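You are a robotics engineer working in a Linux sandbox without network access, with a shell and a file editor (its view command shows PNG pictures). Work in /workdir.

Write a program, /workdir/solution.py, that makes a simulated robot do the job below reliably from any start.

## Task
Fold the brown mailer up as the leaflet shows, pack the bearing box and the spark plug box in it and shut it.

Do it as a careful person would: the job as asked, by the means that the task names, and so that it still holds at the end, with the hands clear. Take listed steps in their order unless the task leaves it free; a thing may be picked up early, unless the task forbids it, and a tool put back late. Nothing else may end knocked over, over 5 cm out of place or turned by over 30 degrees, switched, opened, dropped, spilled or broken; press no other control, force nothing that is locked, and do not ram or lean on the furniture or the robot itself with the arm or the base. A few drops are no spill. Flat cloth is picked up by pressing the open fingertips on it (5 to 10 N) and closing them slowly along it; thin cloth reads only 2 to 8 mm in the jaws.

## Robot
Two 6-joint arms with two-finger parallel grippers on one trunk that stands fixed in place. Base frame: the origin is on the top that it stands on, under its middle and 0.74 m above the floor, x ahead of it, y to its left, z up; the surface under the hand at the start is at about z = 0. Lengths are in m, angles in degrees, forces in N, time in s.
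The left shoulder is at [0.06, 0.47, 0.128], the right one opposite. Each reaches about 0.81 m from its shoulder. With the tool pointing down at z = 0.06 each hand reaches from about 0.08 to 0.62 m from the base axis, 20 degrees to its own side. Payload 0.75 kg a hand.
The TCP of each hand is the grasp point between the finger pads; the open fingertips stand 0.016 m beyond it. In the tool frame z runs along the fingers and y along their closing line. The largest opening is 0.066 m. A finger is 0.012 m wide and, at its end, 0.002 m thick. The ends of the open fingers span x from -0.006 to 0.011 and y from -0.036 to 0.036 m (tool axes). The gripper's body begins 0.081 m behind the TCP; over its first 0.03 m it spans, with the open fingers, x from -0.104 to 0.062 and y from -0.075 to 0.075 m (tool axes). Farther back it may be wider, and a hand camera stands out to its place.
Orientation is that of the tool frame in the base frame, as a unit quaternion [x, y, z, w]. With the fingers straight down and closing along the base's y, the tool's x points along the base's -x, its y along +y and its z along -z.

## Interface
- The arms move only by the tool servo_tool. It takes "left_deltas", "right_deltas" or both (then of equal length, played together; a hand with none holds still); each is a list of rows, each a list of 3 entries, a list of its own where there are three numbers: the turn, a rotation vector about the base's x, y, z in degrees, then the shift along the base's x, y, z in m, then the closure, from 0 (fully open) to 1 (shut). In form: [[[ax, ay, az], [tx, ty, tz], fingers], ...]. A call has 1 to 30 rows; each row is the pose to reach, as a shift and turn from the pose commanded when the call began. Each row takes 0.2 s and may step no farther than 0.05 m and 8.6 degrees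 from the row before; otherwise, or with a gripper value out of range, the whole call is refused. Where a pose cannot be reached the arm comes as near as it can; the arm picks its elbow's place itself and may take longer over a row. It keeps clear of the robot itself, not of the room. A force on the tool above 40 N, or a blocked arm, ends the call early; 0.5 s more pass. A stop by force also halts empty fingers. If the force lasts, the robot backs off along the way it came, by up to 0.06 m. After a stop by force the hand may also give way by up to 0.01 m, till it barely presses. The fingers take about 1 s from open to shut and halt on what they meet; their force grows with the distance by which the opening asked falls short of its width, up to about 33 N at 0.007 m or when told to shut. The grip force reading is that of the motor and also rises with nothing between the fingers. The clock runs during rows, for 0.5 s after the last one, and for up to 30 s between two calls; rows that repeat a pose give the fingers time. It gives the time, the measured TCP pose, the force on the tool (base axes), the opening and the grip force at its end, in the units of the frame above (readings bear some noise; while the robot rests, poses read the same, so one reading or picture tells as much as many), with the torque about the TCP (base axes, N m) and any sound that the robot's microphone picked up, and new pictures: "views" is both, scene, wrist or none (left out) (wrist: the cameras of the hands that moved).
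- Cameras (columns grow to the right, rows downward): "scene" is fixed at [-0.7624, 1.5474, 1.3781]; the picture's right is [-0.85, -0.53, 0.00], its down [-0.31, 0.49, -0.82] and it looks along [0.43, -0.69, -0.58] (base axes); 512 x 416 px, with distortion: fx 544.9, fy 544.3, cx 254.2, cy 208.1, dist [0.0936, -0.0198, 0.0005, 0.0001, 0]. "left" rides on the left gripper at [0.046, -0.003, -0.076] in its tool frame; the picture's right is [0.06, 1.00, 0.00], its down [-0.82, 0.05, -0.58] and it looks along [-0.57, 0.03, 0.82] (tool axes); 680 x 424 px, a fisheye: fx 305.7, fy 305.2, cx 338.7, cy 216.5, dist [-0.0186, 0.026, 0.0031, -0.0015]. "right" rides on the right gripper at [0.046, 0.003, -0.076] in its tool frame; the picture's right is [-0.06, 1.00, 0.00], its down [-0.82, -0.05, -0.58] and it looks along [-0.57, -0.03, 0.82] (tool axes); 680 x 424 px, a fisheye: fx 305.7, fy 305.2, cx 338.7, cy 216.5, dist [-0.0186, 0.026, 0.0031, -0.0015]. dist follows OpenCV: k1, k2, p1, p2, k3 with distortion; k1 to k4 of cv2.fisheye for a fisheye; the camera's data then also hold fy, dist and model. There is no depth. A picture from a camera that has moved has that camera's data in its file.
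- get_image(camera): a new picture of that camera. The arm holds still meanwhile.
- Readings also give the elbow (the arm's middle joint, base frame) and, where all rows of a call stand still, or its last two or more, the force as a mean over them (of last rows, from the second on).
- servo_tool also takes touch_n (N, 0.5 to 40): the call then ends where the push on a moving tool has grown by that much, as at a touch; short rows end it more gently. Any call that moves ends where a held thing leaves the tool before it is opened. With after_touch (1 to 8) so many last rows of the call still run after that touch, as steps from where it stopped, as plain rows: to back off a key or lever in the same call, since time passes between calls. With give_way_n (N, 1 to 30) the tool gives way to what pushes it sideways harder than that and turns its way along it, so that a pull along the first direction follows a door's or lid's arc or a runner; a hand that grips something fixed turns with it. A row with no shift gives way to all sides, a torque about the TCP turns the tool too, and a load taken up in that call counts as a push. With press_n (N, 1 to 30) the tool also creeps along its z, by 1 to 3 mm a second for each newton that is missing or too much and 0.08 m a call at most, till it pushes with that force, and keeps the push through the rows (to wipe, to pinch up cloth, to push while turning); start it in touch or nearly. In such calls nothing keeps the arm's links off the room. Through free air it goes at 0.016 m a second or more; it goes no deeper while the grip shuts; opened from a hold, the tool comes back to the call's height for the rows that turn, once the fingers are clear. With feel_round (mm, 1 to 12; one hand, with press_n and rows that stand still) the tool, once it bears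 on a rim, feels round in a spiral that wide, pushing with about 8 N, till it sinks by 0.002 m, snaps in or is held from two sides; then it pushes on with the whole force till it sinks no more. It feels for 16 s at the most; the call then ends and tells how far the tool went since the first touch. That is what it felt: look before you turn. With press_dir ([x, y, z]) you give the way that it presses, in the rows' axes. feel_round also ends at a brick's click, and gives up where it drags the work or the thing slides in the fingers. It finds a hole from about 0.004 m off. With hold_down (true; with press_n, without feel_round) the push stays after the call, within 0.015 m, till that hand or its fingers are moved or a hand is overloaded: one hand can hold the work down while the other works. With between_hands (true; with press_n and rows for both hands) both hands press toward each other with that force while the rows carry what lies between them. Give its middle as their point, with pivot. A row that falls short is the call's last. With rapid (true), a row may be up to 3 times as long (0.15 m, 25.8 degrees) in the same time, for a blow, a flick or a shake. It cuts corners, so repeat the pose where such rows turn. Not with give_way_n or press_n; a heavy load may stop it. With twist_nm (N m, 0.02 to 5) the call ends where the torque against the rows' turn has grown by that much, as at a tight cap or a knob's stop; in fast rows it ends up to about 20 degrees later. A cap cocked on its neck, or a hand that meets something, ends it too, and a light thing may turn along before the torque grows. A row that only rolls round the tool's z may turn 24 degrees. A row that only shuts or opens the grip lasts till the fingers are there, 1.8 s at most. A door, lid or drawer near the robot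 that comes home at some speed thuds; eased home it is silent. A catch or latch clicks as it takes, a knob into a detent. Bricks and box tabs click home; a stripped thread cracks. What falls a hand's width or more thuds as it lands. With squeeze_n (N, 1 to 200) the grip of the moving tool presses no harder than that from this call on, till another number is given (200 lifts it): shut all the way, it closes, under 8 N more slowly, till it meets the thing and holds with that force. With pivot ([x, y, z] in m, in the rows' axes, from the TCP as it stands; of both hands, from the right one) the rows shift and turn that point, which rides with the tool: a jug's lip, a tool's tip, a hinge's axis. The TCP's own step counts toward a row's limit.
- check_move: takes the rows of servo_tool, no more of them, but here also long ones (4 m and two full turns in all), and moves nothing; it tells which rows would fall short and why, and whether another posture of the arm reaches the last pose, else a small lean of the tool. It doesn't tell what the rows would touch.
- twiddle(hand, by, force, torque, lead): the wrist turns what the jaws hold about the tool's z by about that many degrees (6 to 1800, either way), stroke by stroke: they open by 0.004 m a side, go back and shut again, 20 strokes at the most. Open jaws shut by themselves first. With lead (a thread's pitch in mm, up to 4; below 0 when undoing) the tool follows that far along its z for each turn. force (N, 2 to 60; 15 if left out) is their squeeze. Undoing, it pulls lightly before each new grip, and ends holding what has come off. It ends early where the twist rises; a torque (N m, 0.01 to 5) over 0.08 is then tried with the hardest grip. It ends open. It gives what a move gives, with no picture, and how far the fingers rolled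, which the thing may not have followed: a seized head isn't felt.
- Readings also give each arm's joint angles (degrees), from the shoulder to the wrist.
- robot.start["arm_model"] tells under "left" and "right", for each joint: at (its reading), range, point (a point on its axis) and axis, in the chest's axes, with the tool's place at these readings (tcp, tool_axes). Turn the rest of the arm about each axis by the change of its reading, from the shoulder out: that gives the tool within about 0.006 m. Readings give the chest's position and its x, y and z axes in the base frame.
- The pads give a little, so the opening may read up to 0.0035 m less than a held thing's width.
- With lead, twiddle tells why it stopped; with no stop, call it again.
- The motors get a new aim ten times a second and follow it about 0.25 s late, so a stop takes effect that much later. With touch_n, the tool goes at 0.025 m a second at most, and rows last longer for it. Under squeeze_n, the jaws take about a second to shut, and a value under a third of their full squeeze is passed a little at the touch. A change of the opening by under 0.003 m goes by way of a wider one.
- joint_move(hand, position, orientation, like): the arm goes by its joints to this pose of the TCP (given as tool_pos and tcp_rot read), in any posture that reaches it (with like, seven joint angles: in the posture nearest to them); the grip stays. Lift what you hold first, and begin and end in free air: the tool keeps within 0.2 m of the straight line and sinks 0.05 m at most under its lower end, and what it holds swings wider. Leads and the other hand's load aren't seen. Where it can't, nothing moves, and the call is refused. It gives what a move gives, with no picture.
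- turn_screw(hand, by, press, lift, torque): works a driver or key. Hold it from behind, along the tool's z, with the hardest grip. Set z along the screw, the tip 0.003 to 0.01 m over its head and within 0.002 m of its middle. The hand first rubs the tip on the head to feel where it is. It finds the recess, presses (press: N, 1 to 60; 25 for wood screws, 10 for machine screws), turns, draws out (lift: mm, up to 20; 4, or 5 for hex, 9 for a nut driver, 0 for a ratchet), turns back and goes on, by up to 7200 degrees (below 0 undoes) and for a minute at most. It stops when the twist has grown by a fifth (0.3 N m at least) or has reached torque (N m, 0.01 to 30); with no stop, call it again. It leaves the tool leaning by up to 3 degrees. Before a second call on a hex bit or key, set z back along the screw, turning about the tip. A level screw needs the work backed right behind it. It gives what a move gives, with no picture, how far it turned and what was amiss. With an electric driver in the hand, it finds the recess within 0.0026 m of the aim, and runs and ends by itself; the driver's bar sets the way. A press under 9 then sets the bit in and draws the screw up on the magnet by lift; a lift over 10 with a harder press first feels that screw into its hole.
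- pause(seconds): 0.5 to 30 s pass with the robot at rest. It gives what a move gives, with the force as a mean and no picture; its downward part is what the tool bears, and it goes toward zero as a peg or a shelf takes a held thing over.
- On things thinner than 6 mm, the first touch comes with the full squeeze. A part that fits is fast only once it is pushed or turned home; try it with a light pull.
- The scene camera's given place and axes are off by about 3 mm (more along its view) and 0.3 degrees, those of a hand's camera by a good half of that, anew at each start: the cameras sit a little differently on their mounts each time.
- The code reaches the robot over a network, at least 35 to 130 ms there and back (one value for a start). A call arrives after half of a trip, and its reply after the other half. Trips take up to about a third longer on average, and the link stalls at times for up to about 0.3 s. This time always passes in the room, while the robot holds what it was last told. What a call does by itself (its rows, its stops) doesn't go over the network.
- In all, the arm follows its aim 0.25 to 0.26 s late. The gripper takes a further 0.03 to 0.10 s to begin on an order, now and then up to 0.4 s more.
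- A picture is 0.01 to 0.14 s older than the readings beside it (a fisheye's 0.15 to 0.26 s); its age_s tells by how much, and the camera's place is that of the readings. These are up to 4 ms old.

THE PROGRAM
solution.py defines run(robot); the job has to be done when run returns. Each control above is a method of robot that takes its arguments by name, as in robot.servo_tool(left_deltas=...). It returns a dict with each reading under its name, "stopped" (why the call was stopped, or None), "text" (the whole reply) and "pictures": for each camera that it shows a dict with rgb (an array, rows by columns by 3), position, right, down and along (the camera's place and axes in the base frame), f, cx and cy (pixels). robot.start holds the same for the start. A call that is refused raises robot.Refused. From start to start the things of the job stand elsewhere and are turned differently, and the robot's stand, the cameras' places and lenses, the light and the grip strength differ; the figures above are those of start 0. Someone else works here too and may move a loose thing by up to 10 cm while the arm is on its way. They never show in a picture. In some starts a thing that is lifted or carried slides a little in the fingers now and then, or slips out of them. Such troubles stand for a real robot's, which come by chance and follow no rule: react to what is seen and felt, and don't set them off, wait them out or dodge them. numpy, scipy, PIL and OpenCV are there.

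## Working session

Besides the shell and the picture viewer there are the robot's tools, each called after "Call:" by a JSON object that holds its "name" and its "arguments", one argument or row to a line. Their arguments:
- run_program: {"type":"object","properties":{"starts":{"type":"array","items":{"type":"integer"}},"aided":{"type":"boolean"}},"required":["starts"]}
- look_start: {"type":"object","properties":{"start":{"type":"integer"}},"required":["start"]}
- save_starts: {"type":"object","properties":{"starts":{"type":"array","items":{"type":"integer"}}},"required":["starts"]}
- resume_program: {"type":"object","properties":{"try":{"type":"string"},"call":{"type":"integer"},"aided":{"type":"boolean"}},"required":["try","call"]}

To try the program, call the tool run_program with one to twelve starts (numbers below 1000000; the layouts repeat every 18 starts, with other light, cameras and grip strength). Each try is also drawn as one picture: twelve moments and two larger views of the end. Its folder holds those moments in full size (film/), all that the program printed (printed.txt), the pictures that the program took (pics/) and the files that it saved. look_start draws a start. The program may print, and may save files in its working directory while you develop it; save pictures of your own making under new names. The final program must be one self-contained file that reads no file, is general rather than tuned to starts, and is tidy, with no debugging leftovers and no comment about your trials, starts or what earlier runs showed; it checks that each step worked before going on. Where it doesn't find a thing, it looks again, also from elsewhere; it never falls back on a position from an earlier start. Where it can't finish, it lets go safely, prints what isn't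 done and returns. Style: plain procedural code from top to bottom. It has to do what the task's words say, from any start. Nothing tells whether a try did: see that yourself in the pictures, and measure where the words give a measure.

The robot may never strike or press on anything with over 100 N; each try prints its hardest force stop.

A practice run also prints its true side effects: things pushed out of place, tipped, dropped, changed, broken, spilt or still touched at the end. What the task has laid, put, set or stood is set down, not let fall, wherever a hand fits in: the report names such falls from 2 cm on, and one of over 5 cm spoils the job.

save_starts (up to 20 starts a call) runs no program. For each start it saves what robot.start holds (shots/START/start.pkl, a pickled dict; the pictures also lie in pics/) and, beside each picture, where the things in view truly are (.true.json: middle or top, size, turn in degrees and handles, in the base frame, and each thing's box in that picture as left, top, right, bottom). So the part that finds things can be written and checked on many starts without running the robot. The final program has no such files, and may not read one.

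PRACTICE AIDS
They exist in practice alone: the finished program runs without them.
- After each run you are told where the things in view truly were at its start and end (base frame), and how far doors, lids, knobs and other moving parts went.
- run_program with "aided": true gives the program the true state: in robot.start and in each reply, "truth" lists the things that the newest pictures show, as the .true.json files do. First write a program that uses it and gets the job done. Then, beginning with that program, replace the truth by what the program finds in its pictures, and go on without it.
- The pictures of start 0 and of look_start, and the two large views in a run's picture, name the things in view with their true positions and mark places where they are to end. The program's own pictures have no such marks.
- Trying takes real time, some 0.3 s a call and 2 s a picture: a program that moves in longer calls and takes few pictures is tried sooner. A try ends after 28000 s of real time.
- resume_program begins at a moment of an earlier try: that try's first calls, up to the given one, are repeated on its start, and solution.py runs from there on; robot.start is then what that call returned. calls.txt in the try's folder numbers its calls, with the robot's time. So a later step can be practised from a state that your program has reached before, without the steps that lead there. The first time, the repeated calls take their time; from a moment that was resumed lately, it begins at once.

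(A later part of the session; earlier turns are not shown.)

```bash
cd /workdir && sed -n 1,300p src/50_job.py
```

```text
# ---------------------------------------------------------------- moving the blank

SPOTS = {"inner wall": (175, 0), "back ear": (118, 85), "front ear": (118, -85), "lid wing": (108, 180),
         "tuck flap": (40, 258), "front wall": (45, -92)}
SPOT_PAIRS = [("inner wall", -1, "inner wall"), ("back ear", -1, "front ear"), ("lid wing", -1, "front ear"),
              ("tuck flap", -1, "front ear"), ("tuck flap", 1, "front wall")]


def flat_pairs():
    """The pairs of spots (m) on card that still lies on the bench, far enough apart for a hand on each."""
    frames = panel_frames(S["angles"])

    def spot(flap, s):
        T = frames.get(flap, frames.get(f"{HANDS[s > 0]} {flap}"))
        return apply(T, [s * SPOTS[flap][0], SPOTS[flap][1], 0]) / 1000

    pairs = [(spot(first, s), spot(second, s * same)) for first, same, second in SPOT_PAIRS for s in (-1, 1)]
    return [np.multiply(pair, (1, 1, 0)) for pair in pairs if max(pair[0][2], pair[1][2]) < 0.008]


def facing_away(x, y):
    """The mailer at this place with its lid away from the robot."""
    return frame(turn(-Z * np.pi / 2), (x, y, 0))


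def off_by(goal):
    return (np.linalg.norm(apply(goal, MIDDLE) - apply(S["M"], MIDDLE)),
            turn_vector(goal[:3, :3] @ S["M"][:3, :3].T)[2])


def may_press(hand, point):
    return -SIDE[hand] * point[1] > 0.08 and -0.02 < point[0] < 0.33 and np.hypot(*point[:2]) > 0.14


def slide_blank(goal):
    """One stroke toward goal, with a fingertip of each hand pressed on one of a pair of spots."""
    distance, angle = off_by(goal)
    steps = [(t, 0) for t in np.linspace(0, 1, int(distance / 0.008) + 2)]
    steps += [(1, t) for t in np.linspace(0, 1, int(abs(angle) / 0.04) + 2)]
    begin, end = apply(S["M"], MIDDLE), apply(goal, MIDDLE)
    way = []
    for shift, swing in steps:
        R = turn(Z * angle * swing * 1.05) @ S["M"][:3, :3]
        way.append(frame(R, begin + (end - begin) * shift * 1.05 - R @ MIDDLE))
    best = (0, None)
    for pair in flat_pairs():
        spots = sorted(pair, key=lambda spot: -apply(way[0], spot)[1])
        tracks = {hand: [apply(T, spot) for T in way] for hand, spot in zip(HANDS, spots)}
        fine = [all(may_press(hand, tracks[hand][k]) for hand in HANDS) for k in range(len(way))]
        best = max(best, ((fine + [False]).index(False), tracks), key=lambda option: option[0])
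    count, tracks = best
    if count < 2:
        raise Failed("the blank lies where the hands cannot move it")

    def over(hand, k, height):
        return tip_at(Z * height, pointing(hand, 12, 0, 100), base=frame(goal[:3, :3], tracks[hand][k]))

    def go(rows, height, step, force=0):
        play({hand: fill(hand, [(over(hand, k, height), -Z * force) for k in rows], step) for hand in HANDS})

    play({hand: route(hand, over(hand, 0, 60), 0.0) for hand in HANDS})
    go([0], 11, 0.012)
    go([0], CARD, 0.003, 6)
    go(range(count), CARD, 0.02, 6)
    go([count - 1], 15, 0.004)
    go([count - 1], 60, 0.02)
    S["M"] = way[count - 1]
    look()


def place(x, y):
    goal = facing_away(x, y)
    for _ in range(9):
        distance, angle = off_by(goal)
        if distance < 0.015 and abs(angle) < np.radians(5):
            return
        slide_blank(goal)
    raise Failed("the blank does not come to its place")


# ---------------------------------------------------------------- front and back walls, ears

def lift_edge(hand, flap, edge, out, R, angle, push, lift, follow, joints):
    """Push a finger's pad against a flat flap's cut edge and bend the flap up by friction, till a finger fits under."""
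    def at(a, beyond, force):
        T = panel_frames({flap: a})[flap]
        turned = panel_frames({flap: follow * a})[flap][:3, :3] @ R
        return pushing(finger_at(apply(T, [*edge, 0] + out * (beyond + 1)), turned, out, 0.03), T[:3, :3] @ force)

    for tries in range(5):
        if apply(flap_frame(flap, {}), [*edge, 0])[2] > 9:
            return
        if tries == 4:
            raise Failed(f"the {flap} does not lift")
        beside = at(0, 8, -Z * 3)
        travel(hand, raised(beside[0], 70), 0.03)
        move(hand, raised(beside[0], 7), step=0.012)
        settle(hand)
        move(hand, beside, at(0, 0, -Z * 3 - out * 2), at(0, 0, -Z * 2 - out * push), step=0.002)
        move(hand, *[at(a, 0, Z * lift * min(1, a / 16) - out * push) for a in np.linspace(0, angle, 9)],
             step=0.003, rest=8)
        move(hand, at(0.7 * angle, 0, Z * lift / 2 - out * push), at(0.45 * angle, 0, -out * push / 2),
             at(0.45 * angle, 12, np.zeros(3)), step=0.004)
        move(hand, raised(S[hand]["goal"], 50), step=0.015)
        look({**dict.fromkeys(joints, 0), flap: 0.35 * angle}, [hand], (*np.multiply(edge, 0.7), 0))


def reach_under(hand, edge, out, R, depth, opening):
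    """Slide a finger along the bench to under a lifted edge."""
    def at(beyond, height):
        return finger_at([*edge, height] + out * beyond, R, out, opening)

    travel(hand, at(20, 70), opening)
    move(hand, at(20, 10), step=0.012)
    settle(hand)
    move(hand, at(16, 4), at(-depth, 4), step=0.005)


def start_back_wall():
    """Lift the lid by a corner, so that the blank can go farther out without meeting anything."""
    place(0.11, 0.05)
    hold_down("left", (8, 13, CARD), pointing("left", 19, -27, -88), 17)
    edge, out = (98, 216.5), unit([0.33, 0.944, 0])
    lift_edge("right", "lid", edge, out, facing(out, 15, X), 40, 14, 2, 0.5, ["back wall"])
    R, spot = facing(out, 40, X), np.add(edge, -24 * out[:2])

    def at(wall, lid, force):
        return finger_stop("lid", spot, {"back wall": wall, "lid": lid}, R, out, 0.064, force)

    reach_under("right", edge, out, R, 24, 0.064)
    move("right", *[at(wall, 17, 3) for wall in (0, 15, 30, 45, 60, 70)], step=0.006)
    wait(5)
    move("right", at(50, 13, 1), at(30, 9, 0), step=0.008)
    step_away("right", out - 0.3 * Z, 40)
    move("right", raised(S["right"]["goal"], 60))
    let_go("left")
    look({"back wall": 30, "lid": 14})


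def raise_front_wall():
    place(0.21, 0.05)
    hold_down("right", (-26, 21, CARD), pointing("right", 22, 20, 96))
    edge, R = (-65, -119.5), facing(-Y, 38, X)
    lift_edge("left", "front wall", edge, -Y, facing(-Y, 28, X), 48, 16, 5, 0, [])

    def at(wall, force, depth=18):
        return hook_stop("front wall", edge, -Y, {"front wall": wall}, R, force, depth)

    begin = S["angles"]["front wall"]
    if begin < 30:
        reach_under("left", edge, -Y, R, 18, 0.03)
    else:
        travel("left", backed(at(begin - 15, 0)[0], 60), 0.03)
        move("left", at(begin - 15, 0), step=0.01)
    move("left", *[at(wall, 8) for wall in (40, 65, 90, 120, 150) if wall > begin], step=0.005)
    wait(6)
    move("left", at(120, 4), at(90, 0), at(65, 0), step=0.008)
    move("left", backed(S["left"]["goal"], 70))
    let_go("right")
    look({"front wall": 84})


def raise_back_wall():
    place(0.21, 0.05)
    hold_flat_side("right")
    upright, slanted = pointing("left", 20, 28, 86), pointing("left", 12, 32, 86)

    def drag(wall, lid, force, behind=8):
        T = flap_frame("lid", {"back wall": wall, "lid": lid})
        way = upright[:, 2] if upright[:, 2] @ T[:3, 2] < 0 else T[:3, :3] @ unit([0.33, -0.944, 0])
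        return pushing(tip_at(apply(T, [-104, 215, 0]) + way * 20 + Y * behind, upright, -Y), -Y * force)

    def on_lid(wall, lid, spot, R, force):
        return push_stop("lid", spot, {"back wall": wall, "lid": lid}, R, force)

    def on_wall(wall, force):
        return push_stop("back wall", (0, 110), {"back wall": wall}, slanted, force)

    wall, lid = S["angles"]["back wall"], S["angles"]["lid"]
    begin = drag(wall, lid, 0, 20)
    travel("left", backed(begin[0], 50), 0.0)
    move("left", begin, step=0.01)
    move("left", drag(wall + 2, lid + 8, 2), drag(max(wall + 4, 55), 26, 2), on_lid(80, 26, (-85, 190), upright, 2),
         on_lid(95, 18, (-50, 140), slanted, 3), on_wall(105, 5), on_wall(125, 5), on_wall(150, 7), step=0.007)
    wait(6)
    move("left", on_wall(130, 4), on_wall(110, 2), on_wall(90, 0), on_wall(70, 0), step=0.008)
    move("left", backed(S["left"]["goal"], 70))
    step_away("left", [-1, 0, 0.4], 170)
    let_go("right")
    look({"back wall": 86, "lid": 13})


def fold_ear(hand, end):
    place(0.25, 0)
    s, ear, wall = SIDE[hand], f"{hand} {end} ear", end + " wall"
    hold_down(other(hand), (-26 * s, 0, CARD), pointing(other(hand), 12, -17, 88))
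    first, last = np.array(((52, 20, 89), (53, -24, 89)) if end == "back" else ((52, -15, 120), (48, 15, 80)))
    begin, spot = S["angles"][ear], (127 * s, 74 if end == "back" else -74)

    def at(angle, force, off=0):
        R = pointing(hand, *first + (last - first) * np.clip((angle + 7) / 160, 0, 1))
        standing = np.interp(angle - begin, (0, 35), (S["angles"][wall], 85))
        return push_stop(ear, spot, {ear: angle, wall: standing}, R, force, off)

    travel(hand, backed(at(begin, 0, 14)[0], 70), 0.0)
    move(hand, at(begin, 0, 14), step=0.012)
    move(hand, *[at(angle, 3) for angle in np.linspace(begin + 7, 151, 11)], step=0.006)
    wait(5)
    move(hand, at(130, 1.5), at(110, 0), at(90, 0), at(72, 0), step=0.008)
    move(hand, backed(S[hand]["goal"], 80))
    let_go(other(hand))
    look({ear: 87, wall: 73})


def erect_wall(end):
    """Folding the ears presses a wall outward: stand it up again."""
    wall, inward = end + " wall", -Y if end == "back" else Y
    hold_down("left", (-10, -5, CARD), pointing("left", 20, -8, 100))
    R = pointing("right", 50, 40, 100) if end == "back" else pointing("right", 12, -32, -80)
    begin = min(S["angles"][wall], 75) - 20
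    poses = [push_stop(wall, (75, 97 if end == "back" else -100), {wall: a}, R, 0)[0] for a in np.linspace(begin, 93, 4)]
    beside = tip_at((200, 50, 100), pointing("right", 30, 10, 80))
    approach = [beside, backed(poses[0], 70)] if end == "back" else [backed(poses[0], 70)]
    for pose in approach:
        travel("right", pose, 0.0)
    move("right", poses[0], step=0.012)
    move("right", *poses[1:-1], pushing(poses[-1], inward * 2), step=0.005, rest=5)
    move("right", *poses[::-1], step=0.008)
    for pose in approach[::-1]:
        travel("right", pose)
    let_go("left")
    look({wall: 85})


# ---------------------------------------------------------------- side walls

def raise_side(hand):
    s, flap = SIDE[hand], hand + " inner wall"
    edge, R = (224.5 * s, 0), facing(s * X, 38, -Y, 5)
    lift_edge(hand, flap, edge, s * X, facing(s * X, 22, -Y, 10), 50, 15, 4, 0, [hand + " outer wall"])

    def at(outer, rest, force):
        return hook_stop(flap, edge, s * X, side_angles(hand, outer, 0.2 * rest, 0.8 * rest), R, force)

    reach_under(hand, edge, s * X, R, 18, 0.03)
    move(hand, at(2, 30, 2), at(10, 40, 3), at(30, 52, 3), at(50, 58, 3), at(70, 62, 3), step=0.006)
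    wait(4)
    move(hand, at(55, 52, 1), at(40, 42, 0), at(25, 32, 0), step=0.008)
    move(hand, backed(S[hand]["goal"], 50), raised(backed(S[hand]["goal"], 80), 30), step=0.015)


def roll_side(hand):
    """With the inner of the open fingers, stand the side up and roll it over the ears."""
    s, flap = SIDE[hand], hand + " inner wall"

    def at(u, z, lean, pitch, force):
        return pushing(finger_at((s * u, -15, z), facing(s * X, lean, Y, pitch), -s * X, 0.04), -s * X * force)

    def on(top, inner, depth, force):
        return finger_stop(flap, (s * (163.2 + depth), -15), side_angles(hand, 90, top, inner),
                           facing(s * X, 15, Y, 12), -s * X, 0.04, force, 1)

    travel(hand, at(200, 120, 0, 0, 0)[0], 0.04)
    move(hand, at(200, 80, 0, 0, 0), at(150, 82, 5, 5, 2), at(105, 85, 12, 10, 3), step=0.008)
    for stop in (on(10, 30, 17, 6), on(20, 35, 17, 12), on(40, 35, 17, 13), on(65, 35, 17, 13), on(92, 35, 17, 13)):
        move(hand, stop, step=0.003)
    wait(3)
    move(hand, on(88, 42, 30, 7), on(88, 50, 38, 6), step=0.003)


def pinch_side(hand):
    """Shut the fingers low on the doubled wall, which draws its inner half upright."""
    def at(z, lean, opening):
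        return (*wall_stop(hand, -15, z, 8, 3, lean, opening, 96), opening)

    move(hand, at(22, 8, 0.04), at(14, 0, 0.034), step=0.003)
    for lean, opening in ((-3, 0.026), (-4, 0.02), (-4, 0.015), (-2, 0.011)):
        move(hand, at(14, lean, opening), step=0.003, rest=2)
    move(hand, wall_stop(hand, -15, 14, 8), opening=0.022, rest=3)


def press_tabs_home(hand):
    """Pinch the doubled wall and push it down till both tabs have clicked into their slots."""
    high, low = wall_stop(hand, -15, 30, 8)[0], wall_stop(hand, -15, 26, 8)[0]
    for opening in (0.008, 0.007, 0.006, 0.007, 0.008):
        move(hand, high, step=0.005)
        move(hand, high, opening=opening, rest=4)
        move(hand, pushing(high, -Z * 10), pushing(low, -Z * 18), step=0.001, rest=3)
        move(hand, where(hand), step=0.004)
        move(hand, S[hand]["goal"], opening=0.022, rest=4)
        if S["clicks"] >= 2:
            break
    move(hand, high, opening=0.045, rest=3)
    move(hand, raised(high, 90), step=0.012)


def fold_side(hand):
    s, holder = SIDE[hand], other(hand)
```

```bash
cd /workdir && sed -n 300,570p src/50_job.py; for f in aided devlib main spy rec k b.sh dry; do echo "--- $f"; cat dev/$f.py 2>/dev/null || cat dev/$f; done
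```

```text
    s, holder = SIDE[hand], other(hand)
    if S["locked"][holder]:
        hold_wall(holder)
    else:
        place(0.25, 0)
        hold_down(holder, (-10 * s, -5, CARD), pointing(holder, 20, -8, 100))
    if S["angles"][hand + " outer wall"] < 25:
        raise_side(hand)
    S["clicks"] = 0
    roll_side(hand)
    if not S["locked"][holder]:
        let_go(holder, 60)
        step_away(holder, [-s, -0.25, 0.1], 110)
        hold_flat_side(holder)
    pinch_side(hand)
    press_tabs_home(hand)
    if S["locked"][holder]:
        release_wall(holder)
    else:
        let_go(holder)
    look({**side_angles(hand, 90, 82, 97), hand + " front ear": 90, hand + " back ear": 90})
    S["locked"][hand] = S["clicks"] >= 2 and S["angles"][hand + " outer wall"] > 80


# ---------------------------------------------------------------- the two boxes

def box_grasp(T, pitch=12):
    """The grasp of a box that lies at T, with the camera toward the box's x."""
    return tip_at(Z * 4, facing(Y, 0, X, pitch), base=T)


def in_mailer(T):
    return np.abs(apply(inverse(S["M"]), T[:3, 3])[:2] / (0.09, 0.06)).max() < 1


def pick_up(name):
    """Grasp a box where it is seen from close by, and give the hand that has it."""
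    size = BOXES[name]
    for _ in range(4):
        T = S[name]
        hand = HANDS[int(T[1, 3] < 0)]
        camera = S["M"][:3, 1] if in_mailer(T) else S[hand]["points"][0] - T[:3, 3]
        turns = np.radians(np.arange(0, 360, 90 if size[0] == size[1] else 180))
        pose = box_grasp(max((T @ frame(turn(Z * a)) for a in turns), key=lambda T: T[:3, 0] @ camera))
        travel(hand, above(hand, pose, 100), OPEN_WIDTH, rest=1)
        look_at_box(name, hand)
        if np.linalg.norm(S[name][:3, 3] - T[:3, 3]) < 0.002 and abs(S[name][:3, 0] @ T[:3, 1]) < 0.05:
            break
    move(hand, backed(pose, 28), step=0.015, opening=min(size[1] + 0.02, OPEN_WIDTH))
    settle(hand)
    move(hand, pose, step=0.006)
    if miss(hand)[2] > 0.008:
        raise Failed(f"the fingers came down on the {name}")
    move(hand, pose, opening=size[1] - 0.008, rest=5)
    if abs(S[hand]["opening"] - size[1] + 0.001) > 0.004:
        raise Failed(f"the {name} is not between the fingers")
    return hand


def carry(name, goal_for, height):
    """Pick a box up, carry it at this height (mm) and set it down where goal_for puts it for the hand that has it."""
    hand = pick_up(name)
    begin, goal = S[hand]["goal"], goal_for(hand)
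    end = box_grasp(goal)
    move(hand, backed(begin, 16), above(hand, begin, height), step=0.012, carrying=True)
    if in_mailer(goal) and not in_mailer(begin):
        travel(hand, box_grasp(S["M"] @ frame(turn(Z * np.pi / 2), (0.19 * SIDE[hand], -0.03, height / 1000))), carrying=True)
    travel(hand, backed(end, height), carrying=True)
    move(hand, backed(end, 10), step=0.01, carrying=True)
    move(hand, end, (end, -Z * 3), step=0.003, carrying=True)
    move(hand, end, opening=BOXES[name][1] + 0.01, rest=4)
    move(hand, backed(end, 100), step=0.012)
    S[name] = goal
    move(hand, S[hand]["goal"], opening=OPEN_WIDTH, rest=3)
    look_at_box(name, hand)


def corners(name):
    return apply(S[name], np.array([(x, y, 0) for x in (-0.5, 0.5) for y in (-0.5, 0.5)]) * BOXES[name])


def out_of_the_way(name):
    x, y, _ = corners(name).T
    return (np.abs(y) > np.interp(x, (0, 0.08), (0.24, 0.295))).all()


def put_aside(name):
    carry(name, lambda hand: frame(turn(Z * np.pi), (0.21, -0.345 * SIDE[hand], 0)), 16)


def packed(name):
    u, v, _ = 1000 * apply(inverse(S["M"]), corners(name)).T
    return np.abs(u).max() < 76 and v.min() > -47 and v.max() < 60


def pack(name):
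    def slot(hand):
        there = [apply(inverse(S["M"]), S[box][:3, 3])[0] for box in BOXES if box != name and packed(box)]
        u = (-np.sign(there[0]) if there else SIDE[hand]) * (0.048 - BOXES[name][1] / 2)
        return S["M"] @ frame(turn(Z * np.pi / 2), (u, 0.004, CARD / 1000))

    carry(name, slot, 90)
    look()


# ---------------------------------------------------------------- the lid

def bend_wing(hand):
    """Turn a wing between loosely shut fingers, which spares the lid's own crease."""
    wing, angles = hand + " lid wing", S["angles"]
    hold_wall(other(hand))

    def at(angle):
        lid = np.interp(angle - angles[wing], (0, 30), (angles["lid"], 84 - angles["back wall"]))
        return flap_grasp(hand, wing, (112 * SIDE[hand], 183), {"lid": lid, wing: angle}, 30)

    begin = at(angles[wing])
    travel(hand, backed(begin, 70), 0.04)
    move(hand, begin, step=0.012)
    settle(hand)
    move(hand, begin, opening=0.004, rest=4)
    move(hand, *[at(angle) for angle in np.linspace(angles[wing], 115, 8)], step=0.01)
    wait(3)
    move(hand, at(95), at(80), at(65), step=0.01, opening=0.012)
    move(hand, at(65), opening=0.03, rest=2)
    move(hand, backed(at(65), 70), step=0.015)
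    release_wall(other(hand))
    look({wing: 63, "lid": 10}, spot=(0, 30, 90))


def flatten_wing(hand):
    """Push a half-bent wing on and pinch it against the lid, so that it stays square."""
    s, wing, R = SIDE[hand], hand + " lid wing", pointing(hand, 55, 5, 0)
    hold_wall(other(hand))

    def at(angle, force=3, off=3):
        return finger_stop(wing, (120 * s, 175), {wing: angle}, R, -Y, 0.064, force, off)

    def pinch(opening):
        return finger_stop("lid", (46 * s, 172), {}, R, Y, opening, 0, 1)

    begin = S["angles"][wing]
    travel(hand, backed(at(begin, 0, 18)[0], 70), 0.064)
    move(hand, at(begin, 0, 18), step=0.012)
    move(hand, *[at(angle) for angle in np.linspace(begin, 125, 5)], step=0.006)
    move(hand, pinch(0.045), pinch(0.016), step=0.003, rest=4)
    wait(5)
    move(hand, pinch(0.064), step=0.005, rest=3)
    move(hand, backed(S[hand]["goal"], 90), step=0.012)
    release_wall(other(hand))
    look({wing: 95, "lid": 12}, spot=(0, 30, 90))


def hold_rim():
    hold_down("right", (91, -8, 66), pointing("right", 45, 0, 0), opening=0.06)


def bend_tuck():
    angles = S["angles"]
    hold_rim()

    def at(angle):
        lid = np.interp(angle - angles["tuck flap"], (0, 60), (angles["lid"], 87 - angles["back wall"]))
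        return flap_grasp("left", "tuck flap", (-20, 247), {"lid": lid, "tuck flap": angle}, 15)

    begin = at(angles["tuck flap"])
    travel("left", backed(begin, 70), 0.04)
    move("left", begin, step=0.012)
    settle("left")
    move("left", begin, opening=0.004, rest=4)
    move("left", *[at(angle) for angle in np.linspace(angles["tuck flap"], 100, 8)], step=0.01)
    wait(5)
    move("left", at(85), at(70), at(55), step=0.01, opening=0.012)
    move("left", at(55), opening=0.03, rest=2)
    move("left", backed(at(55), 60), step=0.015)
    let_go("right")
    look({"tuck flap": 47, "lid": 11}, spot=(0, 30, 110))


def shut_lid():
    """One finger keeps the tuck flap bent and leads it behind the front wall; the other then presses the lid down."""
    hold_rim()

    def leaning(front):
        return turn(X * np.radians(max(front, -25))) @ pointing("left", 25, 0, 0)

    def on_tuck(lid, tuck, force=3.3, depth=38, slant=45, off=2):
        return finger_stop("tuck flap", (20, 229.2 + depth), {"back wall": 84, "lid": lid, "tuck flap": tuck},
                           leaning(lid - 96 + slant), -Y, 0.056, force, off)

    def on_lid(lid, front, force):
        return finger_stop("lid", (20, 184), {"back wall": 84, "lid": lid}, leaning(front), Y, 0.062, force, 2)

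    lid, tuck = S["angles"]["lid"] + S["angles"]["back wall"] - 84, S["angles"]["tuck flap"]
    begin = on_tuck(lid, tuck, 0, 44, 55, 18)
    travel("left", raised(begin[0], 40), 0.056)
    move("left", begin, step=0.012)
    settle("left")
    move("left", on_tuck(lid + 3, tuck + 15, 2, 44, 52), on_tuck(lid + 11, max(80, tuck + 20), 3.3, 42, 48), step=0.004)
    for angle in np.linspace(min(lid + 15, 70), 76, 5):
        move("left", on_tuck(angle, 100), step=0.005)
    move("left", on_lid(80, 15, 4), on_lid(88, 5, 6), on_lid(96, 0, 8), on_lid(97, 0, 12), step=0.004)
    wait(3)
    move("left", on_lid(96, 0, 0), step=0.005)
    move("left", backed(S["left"]["goal"], 90), step=0.012)
    let_go("right")
    look({"lid": 97, "tuck flap": 82})


# ---------------------------------------------------------------- the job

def carry_out(what, done, step, *arguments):
    """Do a step till it is seen to be done."""
    for _ in range(4):
        if done():
            return
        try:
            step(*arguments)
        except Failed as trouble:
            print(f"{what}: {trouble}")
            withdraw()
            look_at_all()
    if not done():
        raise Failed(what)


def bend(flap, least, step, *arguments):
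    carry_out(f"fold the {flap}", lambda: S["angles"][flap] >= least, step, *arguments)


def do_job():
    calibrate()
    find_boxes()
    for name in BOXES:
        carry_out(f"move the {name} aside", lambda: out_of_the_way(name), put_aside, name)
    carry_out("turn the blank round", lambda: abs(off_by(facing_away(0.11, 0.05))[1]) < 0.25 and off_by(facing_away(0.13, 0.02))[0] < 0.07,
              place, 0.13, 0)
    bend("back wall", 20, start_back_wall)
    bend("front wall", 72, raise_front_wall)
    bend("back wall", 72, raise_back_wall)
    for hand in ("right", "left"):
        for end in ("back", "front"):
            bend(f"{hand} {end} ear", 72, fold_ear, hand, end)
    for end in ("front", "back"):
        bend(end + " wall", 80, erect_wall, end)
    for hand in ("right", "left"):
        carry_out(f"lock the {hand} side", lambda: S["locked"][hand], fold_side, hand)
    for name in BOXES:
        carry_out(f"pack the {name}", lambda: packed(name), pack, name)
    for hand in ("right", "left"):
        bend(hand + " lid wing", 45, bend_wing, hand)
        bend(hand + " lid wing", 84, flatten_wing, hand)
    bend("tuck flap", 38, bend_tuck)
    bend("lid", 88, shut_lid)


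def run(robot):
    set_up_arms(robot)
    S.update(angles=dict.fromkeys(list(PANELS)[1:], 0.0), locked=dict.fromkeys(HANDS, False))
    try:
        do_job()
        print("The mailer is folded, packed and shut.")
    except Failed as trouble:
        withdraw()
        print("Not done, with all that follows it:", trouble)
--- aided
# truth in place of sight
sys.path.insert(0,'/workdir/dev'); import flat
from scipy.optimize import least_squares
def true_mailer():
    T={('brown mailer '+n if n!='brown mailer' else n):t for n,t in TRUTH.items() if t['call']>=TRUTH['brown mailer']['call']-1}
    if max(map(abs,true_angles().values()))<1 and len(T)>6: return flat.flatpose(T)
    return true_frame(TRUTH['brown mailer'])
def find_blank(pictures):
    record('blank',pictures); S['M']=true_mailer()
def fit_offsets(pictures):
    record('offsets',pictures); M=S['M']=true_mailer()
    for hand in HANDS:
        arm=S[hand]; data=[]
        for pic in pictures:
            if pic['camera']==hand:
                C,n,e=flat.fitflat(pic,inverse(M)@pic['pose']); data.append((pic['q'],M@C@inverse(arm['mount']),n,e))
        def res(x):
            o=[]
            for q,T,n,e in data:
                F=forward(arm,q+x)[0]; o+=list((F[:3,3]-T[:3,3])*1000)+list(turn_vector(F[:3,:3]@T[:3,:3].T)*200)
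            return np.r_[o,x*10]
        so=least_squares(res,np.zeros(6),loss='cauchy',f_scale=3); arm['offset']=so.x; log(hand,np.degrees(so.x).round(1),np.abs(so.fun[:-6]).reshape(-1,6).max(1).round(1),[(int(d[2]),round(float(d[3]),2)) for d in data])
def follow_mailer(pictures,moved):
    if S['robot']._calls-TRUTH['brown mailer']['call']>2 or any(S['robot']._calls-TRUTH.get(n,{'call':0})['call']>2 for n in moved if abs(S['angles'][n]-90)>0.1): pictures=pictures+[photograph('scene')]
    record('follow',pictures,moved); S['M']=true_mailer(); S['angles'].update(true_angles()); log(state_line(caller(),S['angles'],S['M']))
def find_box(name,picture):
    record('box',[picture],name); t=TRUTH.get(name)
    if t is None or S['robot']._calls-t['call']>1: return False
    S[name]=true_frame(t); log('   ',caller(),name,t['centre'],t['yaw'],t['tilt']); return True
--- devlib

# ---------------------------------------------------------------- DEV
import pickle, os, sys, time, builtins
np.set_printoptions(suppress=True, linewidth=200, precision=3)
T0=time.time(); RECORD=[]; ALL=[]; TRUTH={}; DRY=False; STAGE=[0]
def log(*a):
    with open('log.txt','a') as f: builtins.print(*a,file=f)
def print(*a,**k):
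    if not DRY: log('!!',*a)
    builtins.print(*a,**k)
def short(n): return ''.join(w[0] for w in n.split()) if ' ' in n else n
def true_frame(t): return frame(turn(Z*np.radians(t['yaw'])),np.array(t['centre'])-[0,0,t['size'][2]/2 if 'box' in t['name'] else t['centre'][2]])
def true_angles(): return {n:t['now'] for n,t in TRUTH.items() if 'now' in t}
class Counter:
    def __init__(s,r,n): s._r=r; s._calls=n; s.start=r.start; s.Refused=r.Refused; s.take(r.start)
    def take(s,out):
        for t in out.get('truth',[]): TRUTH[t['name'].replace('brown mailer ','')]=dict(t,call=s._calls)
    def __getattr__(s,k):
        f=getattr(s._r,k)
        def g(**kw):
            out=f(**kw); s._calls+=1; s.take(out)
            fr=sys._getframe(1); names=[]
            while fr and len(names)<7: names.append(f'{fr.f_code.co_name}:{fr.f_lineno}'); fr=fr.f_back
            ALL.append((s._calls,k,names,{h:S[h]['goal'] for h in HANDS},S.get('M'),{a:b for a,b in out.items() if a not in('pictures','truth','text')}))
            if out.get('heard') or out.get('stopped'): log('   ',s._calls,out.get('heard') or '',(out.get('stopped') or '')[:110])
            return out
        return g
def checkpoint(name):
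    d={k:v for k,v in S.items() if k not in('robot','reply')}; d['calls']=S['robot']._calls; d['TRUTH']=dict(TRUTH)
    pickle.dump(d,open(f'ck_{name}.pkl','wb'))
def restore(robot,run,name):
    d=pickle.load(open(f'/workdir/runs/{run}/ck_{name}.pkl','rb')); TRUTH.update(d.pop('TRUTH')); S.update(d); S['robot']=Counter(robot,d['calls']); S['reply']=robot.start
def state_line(tag,A,M):
    return f"{tag} n={S['robot']._calls} t={S['reply']['time']:.0f} r={time.time()-T0:.0f} ({M[0,3]*1000:.0f},{M[1,3]*1000:.0f},{np.degrees(np.arctan2(M[1,0],M[0,0])):.0f}) "+' '.join(f'{short(n)}={a:.0f}' for n,a in A.items() if abs(a-SHOWN.get(n,0))>2.5 and not SHOWN.update({n:a}))
SHOWN={}
def caller():
    fr=sys._getframe(2)
    while fr.f_code.co_name in('look','look_at_all','record'): fr=fr.f_back
    return fr.f_code.co_name
def record(kind,pictures,*args):
    slim=[{k:(cv2.imencode('.png',v)[1] if k=='rgb' else v) for k,v in p.items()} for p in pictures]
    st={k:(dict(v) if isinstance(v,dict) else v) for k,v in S.items() if k not in('robot','reply')}
    pickle.dump(dict(kind=kind,tag=caller(),pictures=slim,args=args,S=st,truth=dict(TRUTH),call=S['robot']._calls),open(f"rec_{S['robot']._calls:04d}_{len(RECORD):03d}.pkl",'wb')); RECORD.append(1)
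--- main

_carry_out=carry_out
def carry_out(what,done,step,*a):
    def logged(*a):
        n=S['robot']._calls; checkpoint(str(n)); log('>',what,step.__name__,'ck',n); step(*a)
    _carry_out(what,done,logged,*a)
_set_up=set_up_arms
def set_up_arms(robot): _set_up(Counter(robot,0))
_run=run
def run(robot):
    import traceback
    try: globals().get('experiment',_run)(robot)
    except Exception:
        log(''.join(l for l in traceback.format_exc().splitlines(True) if not l.strip().startswith(('~','^')))[-1200:])
    log('END',S['robot']._calls,'real',round(time.time()-T0),'cpu',round(time.process_time()))
    pickle.dump((ALL,{h:S[h] for h in HANDS}),open('all.pkl','wb'))
--- spy
# truth after each move of chosen steps
SPY={'roll_side':'wall','pinch_side':'wall','press_tabs_home':'wall','shut_lid':'lid'}
_move=move
def move(hand,*a,**k):
    _move(hand,*a,**k); fr=sys._getframe(1)
    if fr.f_code.co_name in SPY and not DRY:
        S['robot'].get_image(camera=hand); A=true_angles(); t=TRUTH['brown mailer']; r=S['reply']
        tip=1000*apply(inverse(S['M'])@where(hand),[0.00275,0,TIP]); rel=1000*apply(inverse(S['M']),t['centre'])
        ks=[hand+' outer wall',hand+' wall top',hand+' inner wall',hand+' front ear',hand+' back ear','front wall','back wall'] if SPY[fr.f_code.co_name]=='wall' else ['lid','tuck flap','left lid wing','right lid wing','front wall','back wall']
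        I=lambda v:' '.join('%d'%round(x) for x in v)
        log(f"      .{fr.f_code.co_name[:5]} {S['robot']._calls} [{I(A[n] for n in ks)}] tip {I(tip)} F {I(S['M'][:3,:3].T@r[hand+'_contact_force'])} op {r[hand+'_opening']*1000:.0f}/{r[hand+'_finger_force']:.0f} M {I(rel)} t{t['tilt']}")
--- rec
from off import *
def load(f):
    d=pickle.load(open(f,'rb'))
    for p in d['pictures']: p['rgb']=cv2.imdecode(p['rgb'],1)
    return d
def recs(pat,kind=None):
    for f in sorted(glob.glob(f'/workdir/runs/{pat}/rec_*.pkl')):
        d=pickle.load(open(f,'rb'))
        if kind is None or d['kind']==kind:
            for p in d['pictures']: p['rgb']=cv2.imdecode(p['rgb'],1)
            d['file']=f; yield d
--- k
# k.py run first last : calls with tips and forces
from off import *
run=sorted(glob.glob(f'/workdir/runs/{sys.argv[1]}*'))[-1]; A,arms=pickle.load(open(run+'/all.pkl','rb'))
np.set_printoptions(precision=0)
for n,k,names,goals,M,r in A:
    if int(sys.argv[2])<=n<=int(sys.argv[3]) and k!='get_image':
        who=[x for x in names if x.split(':')[0] not in('play','move','travel','wait','g')][:2]; o=[]
        for h in (sys.argv[4:] or HANDS):
            q=np.radians(r[h+'_joint angles'])[JOINTS]; T=forward(arms[h],q+arms[h]['offset'])[0]
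            o.append(f"{h[0]} {1000*apply(inverse(M)@T,[0.00275,0,TIP])} F{M[:3,:3].T@r[h+'_contact_force']} op{r[h+'_opening']*1000:.0f}/{r[h+'_finger_force']:.0f}"+(f' q{np.degrees(q)}' if os.environ.get('Q') else ''))
        print(n,f"t{r['time']:.0f}",*who,*o,(r['stopped'] or '')[:50],r.get('heard') or '')
--- b.sh
#!/bin/bash
# b.sh extra files...
cd /workdir; cat src/*.py dev/devlib.py "$@" dev/main.py > solution.py; python3 -m py_compile solution.py
--- dry
# dry run of dev/exp.py (or argv[1]): clearance along every path
from off import *
import off, inspect
G=off.__dict__
LIM=float(os.environ.get('LIM',8))
def rooms(T,o,B,TB=np.eye(4),slope=True,near=14):
    Gr=gripper(o); rel=inverse(TB)@T; out={}
    def weigh(d,p):
        r=np.hypot(TIP*1000-p[:,2],np.maximum(0,np.abs(p[:,1])-o*500)) if slope else np.full(len(p),99.)
        return np.where(r[:,None]<near,99,d*np.maximum(1,60/np.maximum(r,1))[:,None])
    a=weigh(B.sd(apply(rel,Gr.pts)),Gr.pts); p=apply(inverse(rel),B.pts); b=weigh(Gr.sd(p),p)
    for j,n in enumerate(B.names):
        i=a[:,j].argmin(); bb=b[B.own==j]; k=bb.min(0).argmin()
        out[n]=min((a[i,j],Gr.names[Gr.own[i]]),(bb[:,k].min(),Gr.names[k]))
    if slope:
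        z=weigh(apply(T,Gr.pts)[:,2:3],Gr.pts)[:,0]; out['bench']=(z.min(),Gr.names[Gr.own[z.argmin()]])
    return out
def dplay(paths,**kw):
    st=[f for f in inspect.stack()[1:] if f.function not in('move','travel','take_pictures','look','go','hold_down','let_go','reach_under','step_away','hold_wall','release_wall')]; caller=st[0]
    free=any(f.function in('travel','take_pictures','slide_blank','carry') for f in inspect.stack()[1:3]) or os.environ.get('EVERY')
    for hand,path in paths.items():
        arm=S[hand]; q=arm['wanted']+arm['offset']; W={}; q5=99; lim=(99,0); op=arm['asked']; oh=other(hand)
        for k,(pose,f,op) in enumerate(path):
            q,bad=solve_joints(arm,pose,q,calm=0.015)
            if bad>0.004: print('UNREACH',hand,caller.function,caller.lineno,k,len(path),np.degrees(q).round()); raise SystemExit
            q5=min(q5,abs(np.degrees(q[4]))); l=np.degrees(np.minimum(q-arm['limits'][0],arm['limits'][1]-q)); lim=min(lim,(l.min(),l.argmin()+1))
            if (k%3 and k<len(path)-1) or (caller.function=='slide_blank' and (np.any(f) or np.any(arm['force']) or caller.lineno>53)): continue
            T=to_mm(pose); og=paths[oh][min(k,len(paths[oh])-1)][0] if oh in paths else S[oh]['goal']
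            R=rooms(T,op,world(S['angles']),slope=caller.function in('slide_blank','carry') or bool(os.environ.get('EVERY'))) if free else {}
            d=min((v,n) for n,v in rooms(T,op,gripper(S[oh]['asked']),to_mm(og),False).items()); R['*'+d[1]]=d[0]
            pts=apply(inverse(S['M']),forward(arm,q)[1])*1000; fa=world(S['angles']).sd(np.linspace(pts[2],pts[4],12)).min(0)-30; R['~'+world(S['angles']).names[fa.argmin()]]=(fa.min(),'forearm')
            for n,(d,p) in R.items():
                if d<W.get(n,(LIM,))[0]: W[n]=(d,p,round(100*(k+1)/len(path)))
        arm.update(goal=pose,force=f,wanted=q-arm['offset'],q=q-arm['offset'],asked=op,opening=op+0.007*(caller.function=='pick_up'))
        msg=' '.join(f'{p}/{short(n)}:{d:.0f}@{k}' for n,(d,p,k) in sorted(W.items(),key=lambda x:x[1])[:3])+(f' q5={q5:.0f}' if q5<15 else '')+(f' lim{lim[1]}={lim[0]:.0f}' if lim[0]<4 else '')
        if msg or os.environ.get('ALL'): print(hand[0],caller.function,caller.lineno,inspect.stack()[2].function,msg,np.degrees(q).round().astype(int))
    if caller.function=='press_tabs_home': S['clicks']=2
nop=lambda *a,**k:None
import cam
TR=cam.truth(int(sys.argv[1]) if len(sys.argv)>1 else 7)
def find_blank(p): S['M']=true_frame(TR['brown mailer'])
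def find_box(n,p):
    if n not in S: S[n]=true_frame(TR[n])
    return True
def follow(p,m):
    if 'left lid wing' in m or 'lid' in m: pass
G.update(play=dplay,wait=nop,settle=nop,photograph=nop,fit_offsets=nop,find_blank=find_blank,find_box=find_box,follow_mailer=follow)
do_job()
```

```bash
cd /workdir && for f in off flat cam mont t27 t23 t25; do echo "--- $f"; cat dev/$f.py; done; cat dev/l.sh; ls runs | tail -30; du -sh runs; df -h . | tail -1; ls runs/066_start8 | head -80 | tr '\n' ' '
```

```text
--- off
# offline environment: from off import *
import glob
for f in sorted(glob.glob('/workdir/src/*.py'))+['/workdir/dev/devlib.py','/workdir/dev/viz.py','/workdir/dev/fast.py']: exec(compile(open(f).read(),f,'exec'))
DRY=True
class R0: start=pickle.load(open('/workdir/shots/3/start.pkl','rb'))
set_up_arms(R0); S['M']=frame(turn(-Z*np.pi/2),[0.17,0,0]); S.update(angles=dict.fromkeys(list(PANELS)[1:], 0.0), locked=dict.fromkeys(HANDS, False))
def lastrun(): return sorted(glob.glob('/workdir/runs/*'))[-1]
--- flat
from cam import *
from scipy.ndimage import map_coordinates
HALF=[(0,-109.5),(7,-112.5),(10,-119.5),(90,-119.5),(90,-117.5),(115.5,-116),(142.5,-101),(142.5,-60),(142.5,-58),(156.3,-58),(156.3,-55),(163.2,-55),(225,-51),(225,-41),(227.5,-39),(227.5,-21),(225,-19),(225,19),(227.5,21),(227.5,39),(225,41),(225,51),(163.2,55),(156.3,55),(156.3,58),(142.5,58),(142.5,101),(115.5,116),(90,117.5),(86,121),(95,124),(108,133),(122,149),(136.5,172),(136.5,203),(83,222),(83,229.2),(78,229.2),(78,266),(75,277),(69,283.5),(58,286.5),(0,286.5)]
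def outline(H=HALF,step=4):
    P=np.array(H+[(-u,v) for u,v in H[::-1]][1:-1],float); pts=[];nr=[]
    for a,b in zip(P,np.roll(P,-1,0)):
        L=np.linalg.norm(b-a)
        if L<8: continue
        n=int((L-4)/step)+1; d=(b-a)/L
        for t in np.linspace(2.5,L-2.5,n): pts.append(a+d*t); nr.append([d[1],-d[0]])
    return np.array(pts)/1000,np.array(nr)
def feats(p):
    f=cv2.GaussianBlur(p['rgb'].astype(np.float32),(0,0),0.8)
    return (f[...,0]-f[...,1])/(f[...,0]+f[...,1]+8), f.mean(2)
def fitflat(p,C,O=None,verbose=False):
    # C: camera pose in mailer frame
    ch,I=feats(p); pts,nr=O or outline()
    for rng in (40,25,12,6,4,3):
        s=np.arange(-rng-3,rng+3.01,0.5)
        facing=((C[:2,3]-pts)*nr).sum(1)>0
        X=np.c_[pts,np.where(facing,0.0,0.003)]
        q=proj(p,X,C); tq=proj(p,X+np.c_[-nr[:,1],nr[:,0],nr[:,0]*0]*1e-3,C)-q; nq=proj(p,X+np.c_[nr,nr[:,0]*0]*1e-3,C)-q
        n=np.c_[tq[:,1],-tq[:,0]]; n/=np.linalg.norm(n,axis=1)[:,None]; n*=np.sign((n*nq).sum(1))[:,None]
        S=q[:,None]+n[:,None]*s[None,:,None]
        c=map_coordinates(ch,[S[...,1],S[...,0]],order=1,cval=0); i=map_coordinates(I,[S[...,1],S[...,0]],order=1,cval=0)
        g=c[:,:-12]-c[:,12:]; ok=(np.minimum(i[:,:-12],i[:,12:])>50)&(c[:,:-12]>0.02)&(c[:,12:]<-0.04)
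        g1=(c[:,4:-8]-c[:,8:-4])*ok; k=g1.argmax(1); good=g1.max(1)>0.04
        w_=np.clip(g1-0.5*g1.max(1)[:,None],0,None)*(abs(np.arange(g1.shape[1])[None]-k[:,None])<5)
        d=(w_*s[6:-6]).sum(1)/(w_.sum(1)+1e-9)
        tgt=(q*n).sum(1)+d
        for it in range(5):
            def res(C): return ((proj(p,X,C)*n).sum(1)-tgt)[good]
            r=res(C); Jm=[]
            for j in range(6):
                e=np.zeros(6);e[j]=1e-5; Jm.append((res(C@se3(e))-r)/1e-5)
            Jm=np.array(Jm).T; w=1/(1+(r/max(0.6,rng/6))**2)
            C=C@se3(-np.linalg.solve(Jm.T@(Jm*w[:,None])+np.diag([1e2]*3+[1e3]*3),Jm.T@(w*r)))
    r=res(C)
    return C,good.sum(),np.median(abs(r))
def se3(e):
    T=np.eye(4);T[:3,:3]=Rot.from_rotvec(e[:3]).as_matrix();T[:3,3]=e[3:];return T
def toolT(r,h):
    T=np.eye(4);T[:3,:3]=Rot.from_quat(r[h+'_tcp_rot']).as_matrix();T[:3,3]=r[h+'_tool_pos'];return T
--- cam
import numpy as np, cv2, json, pickle
from scipy.spatial.transform import Rotation as Rot
def loadpic(path):
    p=json.load(open(path[:-4]+'.json')); 
    for k in ['position','right','down','along','dist']: p[k]=np.array(p[k],float)
    p['rgb']=cv2.imread(path)[:,:,::-1].copy(); return p
def camT(p):
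    T=np.eye(4); R=np.stack([p['right'],p['down'],p['along']],1); U,_,V=np.linalg.svd(R); T[:3,:3]=U@V; T[:3,3]=p['position']; return T
def projc(p,X):
    d=p['dist']
    if p['model']=='fisheye':
        r=np.hypot(X[...,0],X[...,1])+1e-12; t=np.arctan2(r,X[...,2]); t2=t*t
        s=t*(1+t2*(d[0]+t2*(d[1]+t2*(d[2]+t2*d[3]))))/r
        x,y=X[...,0]*s,X[...,1]*s
    else:
        a,b=X[...,0]/X[...,2],X[...,1]/X[...,2]; r2=a*a+b*b; k=1+r2*(d[0]+r2*(d[1]+r2*d[4]))
        x=a*k+2*d[2]*a*b+d[3]*(r2+2*a*a); y=b*k+d[2]*(r2+2*b*b)+2*d[3]*a*b
    return np.stack([p['f']*x+p['cx'],p['fy']*y+p['cy']],-1)
def proj(p,X,T=None):
    T=camT(p) if T is None else T
    return projc(p,(X-T[:3,3])@T[:3,:3])
def truth(s):
    T={}
    for c in ['scene','left','right']:
        for t in json.load(open(f'/workdir/shots/{s}/pics/000_{c}.true.json'))['things']: T[t['name']]=t
    return T
REF={'back wall':(0,88.2),'front wall':(0,-87.7),'left back ear':(-115,86.6),'right back ear':(115,86.6),'left front ear':(-115,-86.6),'right front ear':(115,-86.6),'left inner wall':(-194.15,0),'right inner wall':(194.15,0),'left outer wall':(-125,0),'right outer wall':(125,0),'left wall top':(-159.9,0),'right wall top':(159.9,0),'lid':(0,174.7),'left lid wing':(-105.4,174.8),'right lid wing':(105.4,174.8),'tuck flap':(0,257.5)}
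def flatpose(T):
    A=[(0,0)];B=[T['brown mailer']['centre'][:2]]
    for n,v in REF.items():
        if 'brown mailer '+n in T: A.append(v);B.append(T['brown mailer '+n]['centre'][:2])
    A=np.array(A)/1000;B=np.array(B);a=A-A.mean(0);b=B-B.mean(0)
    th=np.arctan2((a[:,0]*b[:,1]-a[:,1]*b[:,0]).sum(),(a*b).sum())
    M=np.eye(4);M[:3,:3]=Rot.from_euler('z',th).as_matrix();M[:2,3]=B.mean(0)-M[:2,:2]@A.mean(0);return M
def rectify(p,M,T=None,z=0.003,res=0.0005,ur=(-.24,.24),vr=(-.135,.3)):
    u=np.arange(ur[0],ur[1],res);v=np.arange(vr[1],vr[0],-res);U,V=np.meshgrid(u,v)
    X=np.stack([U,V,U*0+z],-1)@M[:3,:3].T+M[:3,3]
    q=proj(p,X,T).astype(np.float32)
    return cv2.remap(p['rgb'],q[...,0],q[...,1],cv2.INTER_CUBIC)
def unproj(p,q):
    q=np.atleast_2d(np.array(q,float)); K=np.array([[p['f'],0,p['cx']],[0,p['fy'],p['cy']],[0,0,1]])
    x=(q[:,0]-p['cx'])/p['f'];y=(q[:,1]-p['cy'])/p['fy'];rd=np.hypot(x,y);t=rd.copy();d=p['dist']
    for _ in range(20): t2=t*t; t=rd/(1+t2*(d[0]+t2*(d[1]+t2*(d[2]+t2*d[3]))))
    return np.c_[x/rd*np.sin(t),y/rd*np.sin(t),np.cos(t)]
--- mont
import sys, cv2, numpy as np
def mont(files, out, cols=3, scale=1.0, labels=None):
    ims=[cv2.imread(f) if isinstance(f,str) else f for f in files]
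    h=max(i.shape[0] for i in ims); w=max(i.shape[1] for i in ims)
    rows=(len(ims)+cols-1)//cols
    M=np.zeros((rows*h,cols*w,3),np.uint8)
    for k,i in enumerate(ims):
        i=i.copy()
        lab = labels[k] if labels else (files[k].split('/')[-1] if isinstance(files[k],str) else str(k))
        cv2.putText(i,lab,(4,14),cv2.FONT_HERSHEY_SIMPLEX,0.5,(0,255,255),1)
        M[k//cols*h:k//cols*h+i.shape[0],k%cols*w:k%cols*w+i.shape[1]]=i
    if scale!=1: M=cv2.resize(M,None,fx=scale,fy=scale,interpolation=cv2.INTER_AREA if scale<1 else cv2.INTER_CUBIC)
    cv2.imwrite(out,M)
if __name__=='__main__':
    mont(sys.argv[4:],sys.argv[1],int(sys.argv[2]),float(sys.argv[3]))
--- t27
from rec import *
import matplotlib; matplotlib.use('Agg'); import matplotlib.pyplot as plt
def tstate(d):
    TRUTH.clear(); TRUTH.update(d['truth']); return true_frame(TRUTH['brown mailer']),{**d['S']['angles'],**true_angles()}
def mask(p,M,A):
    m=np.zeros(p['rgb'].shape[:2],np.uint8); F=panel_frames(A)
    for n,(_,_,_,O) in PANELS.items():
        O=np.array(O,float); P=np.concatenate([np.linspace(a,b,6) for a,b in zip(O,np.roll(O,-1,0))])
        cv2.fillPoly(m,[project(p,p['pose'],apply(M,apply(F[n],np.c_[P,np.full(len(P),1.5)])/1000)).astype(np.int32)],1)
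    return m
fig,ax=plt.subplots(3,4,figsize=(14,10)); ax=ax.ravel(); k=0
for s in (0,1,2,5,8,9):
    D=[d for d in recs(f'066_start{s}','follow')][::2]
    for h in HANDS:
        I=[];O=[]
        for d in D:
            M,A=tstate(d)
            for p in d['pictures']:
                if p['camera']!=h: continue
                m=mask(p,M,A); f=np.log(cv2.GaussianBlur(p['rgb'].astype(np.float32),(0,0),0.8)+4); c=np.dstack([f[...,0]-f[...,1],f[...,1]-f[...,2],f.mean(2)])
                I.append(c[cv2.erode(m,np.ones((13,13)))>0][::60]); O.append(c[(cv2.dilate(m,np.ones((13,13)))==0)&(cv2.dilate(m,np.ones((70,70)))>0)][::60])
        I=np.concatenate(I);O=np.concatenate(O); a=ax[k];k+=1
        a.scatter(O[:,0],O[:,1],s=1,c='g',alpha=.3); a.scatter(I[:,0],I[:,1],s=1,c=I[:,2],cmap='hot',vmin=3.3,vmax=5.8); a.set_xlim(-.5,.4); a.set_ylim(-.3,.7); a.set_title(f'{s}{h}'); a.grid()
plt.tight_layout(); plt.savefig('../view/a.png',dpi=85)
--- t23
from off import *
def low(T,op): return min(apply(T,[x,s*(op/2+0.002),TIP])[2] for x in(-0.003,0.0085) for s in(-1,1))*1000
for run in sorted(glob.glob('/workdir/runs/066*')):
    A,arms=pickle.load(open(run+'/all.pkl','rb'))
    for h in HANDS:
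        o=[]
        for n,k,names,goals,M,r in A:
            if k!='servo_tool' or r['stopped']: continue
            q=np.radians(r[h+'_joint angles'])[JOINTS]; T=forward(arms[h],q+arms[h]['offset'])[0]; op=r[h+'_opening']
            nm=' '.join(names); tag=None
            if 'slide_blank:639' in nm: tag='s'
            if 'hold_down:528' in nm or re.search(r'move:\d+ hold_down:(\d+)',nm) and r[h+'_contact_force'][2]>12: tag='h'
            if 'lift_edge:675' in nm and low(T,op)<12 and op>0.02 and op<0.04: tag='e'
            if tag and low(T,op)<15: o.append(f"{tag}{low(T,op)-(0 if tag=='e' else 3):.0f}/{r[h+'_contact_force'][2]:.0f}")
        print(run[-1],h[0],' '.join(o[:26]))
--- t25
from rec import *
import off
from scipy.optimize import least_squares
touch={'0l':-2,'0r':-1.7,'1l':-2,'1r':-1,'2l':3.5,'2r':1,'3l':-1,'3r':1.8,'5l':3,'5r':-3.5,'8l':3.5,'8r':-2,'9l':0,'9r':-2.7}
D=[]
for d in recs('066*','offsets'):
    for h in HANDS:
        P=[p for p in d['pictures'] if p['camera']==h]
        D.append((d['file'].split('/')[3][-1]+h[0],P[0],d['S'][h]['mount'],cv2.GaussianBlur(np.max([p["rgb"].mean(axis=2) for p in P], axis=0), (0, 0), 0.7)))
def pts(O,b):
    return np.concatenate([np.linspace(a+(c-a)*b,c+(c-a)*(b-0.4),10) for o in (O,(O*(1,-1,1))[::-1]) for a,c in zip(o,o[1:])])
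def outline(x): return np.c_[x.reshape(4,2),[1,16,16,1]]/1000
x=np.array([11.2,41,8.5,34,-2,33,-8.8,33]); SH=np.zeros((len(D),3))
for reach in (14,10,6,3,3):
    F=[]
    for (k,p,m,im),sh in zip(D,SH):
        C=frame(p=sh/1000)@m; px=project(p,C,pts(outline(x),0.2)); n=normals_of(px,project(p,C,pts(outline(x),0.21))); st=np.arange(-reach,reach+.1,.5)
        i,o=(sample(im,px[:,None]+n[:,None]*(st+s)[:,None]) for s in(1,-1)); F.append((px+n*peaks(o-i,st)[0][:,None],n))
    def res(v):
        P_=pts(outline(v[:8]),0.2)
        return np.concatenate([((project(p,frame(p=sh/1000)@m,P_)-f)*n).sum(1) for (k,p,m,im),sh,(f,n) in zip(D,v[8:].reshape(-1,3),F)]+[v[8:]*0.1])
    so=least_squares(res,np.r_[x,SH.ravel()],loss='cauchy',f_scale=reach/4); x=so.x[:8]; SH=so.x[8:].reshape(-1,3); print(x.round(1),np.median(abs(so.fun)).round(2))
for (k,*_),sh,r in zip(D,SH,so.fun[:60*len(D)].reshape(-1,60)): print(k,sh.round(1),touch.get(k),abs(r).max().round(1))
#!/bin/bash
# logs of the last N runs
cd /workdir; for d in $(ls runs | tail -${1:-1}); do echo "## $d"; tail -${2:-90} runs/$d/log.txt | cut -c1-200; done; date
045_start7
046_start7
047_start7
048_start7
049_start7
050_start7
051_start7
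052_start7
053_start7
054_start7
055_start7
056_start7
057_start7
058_start7
059_start7
060_start7
061_start7
062_start7
063_start7
064_start7
065_start3
065_start8
066_start0
066_start1
066_start2
066_start3
066_start4
066_start5
066_start8
066_start9
1.2G	runs
/dev/vda        252G  2.6G   79G   4% /
all.pkl calls.txt ck_125.pkl ck_16.pkl ck_167.pkl ck_188.pkl ck_218.pkl ck_238.pkl ck_259.pkl ck_279.pkl ck_29.pkl ck_295.pkl ck_320.pkl ck_44.pkl ck_469.pkl ck_477.pkl ck_485.pkl ck_87.pkl film film.png log.txt pics printed.txt rec_0004_000.pkl rec_0013_001.pkl rec_0016_002.pkl rec_0016_003.pkl rec_0018_004.pkl rec_0029_005.pkl rec_0031_006.pkl rec_0044_007.pkl rec_0057_008.pkl rec_0069_009.pkl rec_0078_010.pkl rec_0087_011.pkl rec_0096_012.pkl rec_0110_013.pkl rec_0125_014.pkl rec_0135_015.pkl rec_0152_016.pkl rec_0167_017.pkl rec_0188_018.pkl rec_0199_019.pkl rec_0218_020.pkl rec_0238_021.pkl rec_0259_022.pkl rec_0279_023.pkl rec_0295_024.pkl rec_0320_025.pkl rec_0334_026.pkl rec_0344_027.pkl rec_0354_028.pkl rec_0469_029.pkl rec_0477_030.pkl rec_0485_031.pkl rec_0493_032.pkl solution.py 
```

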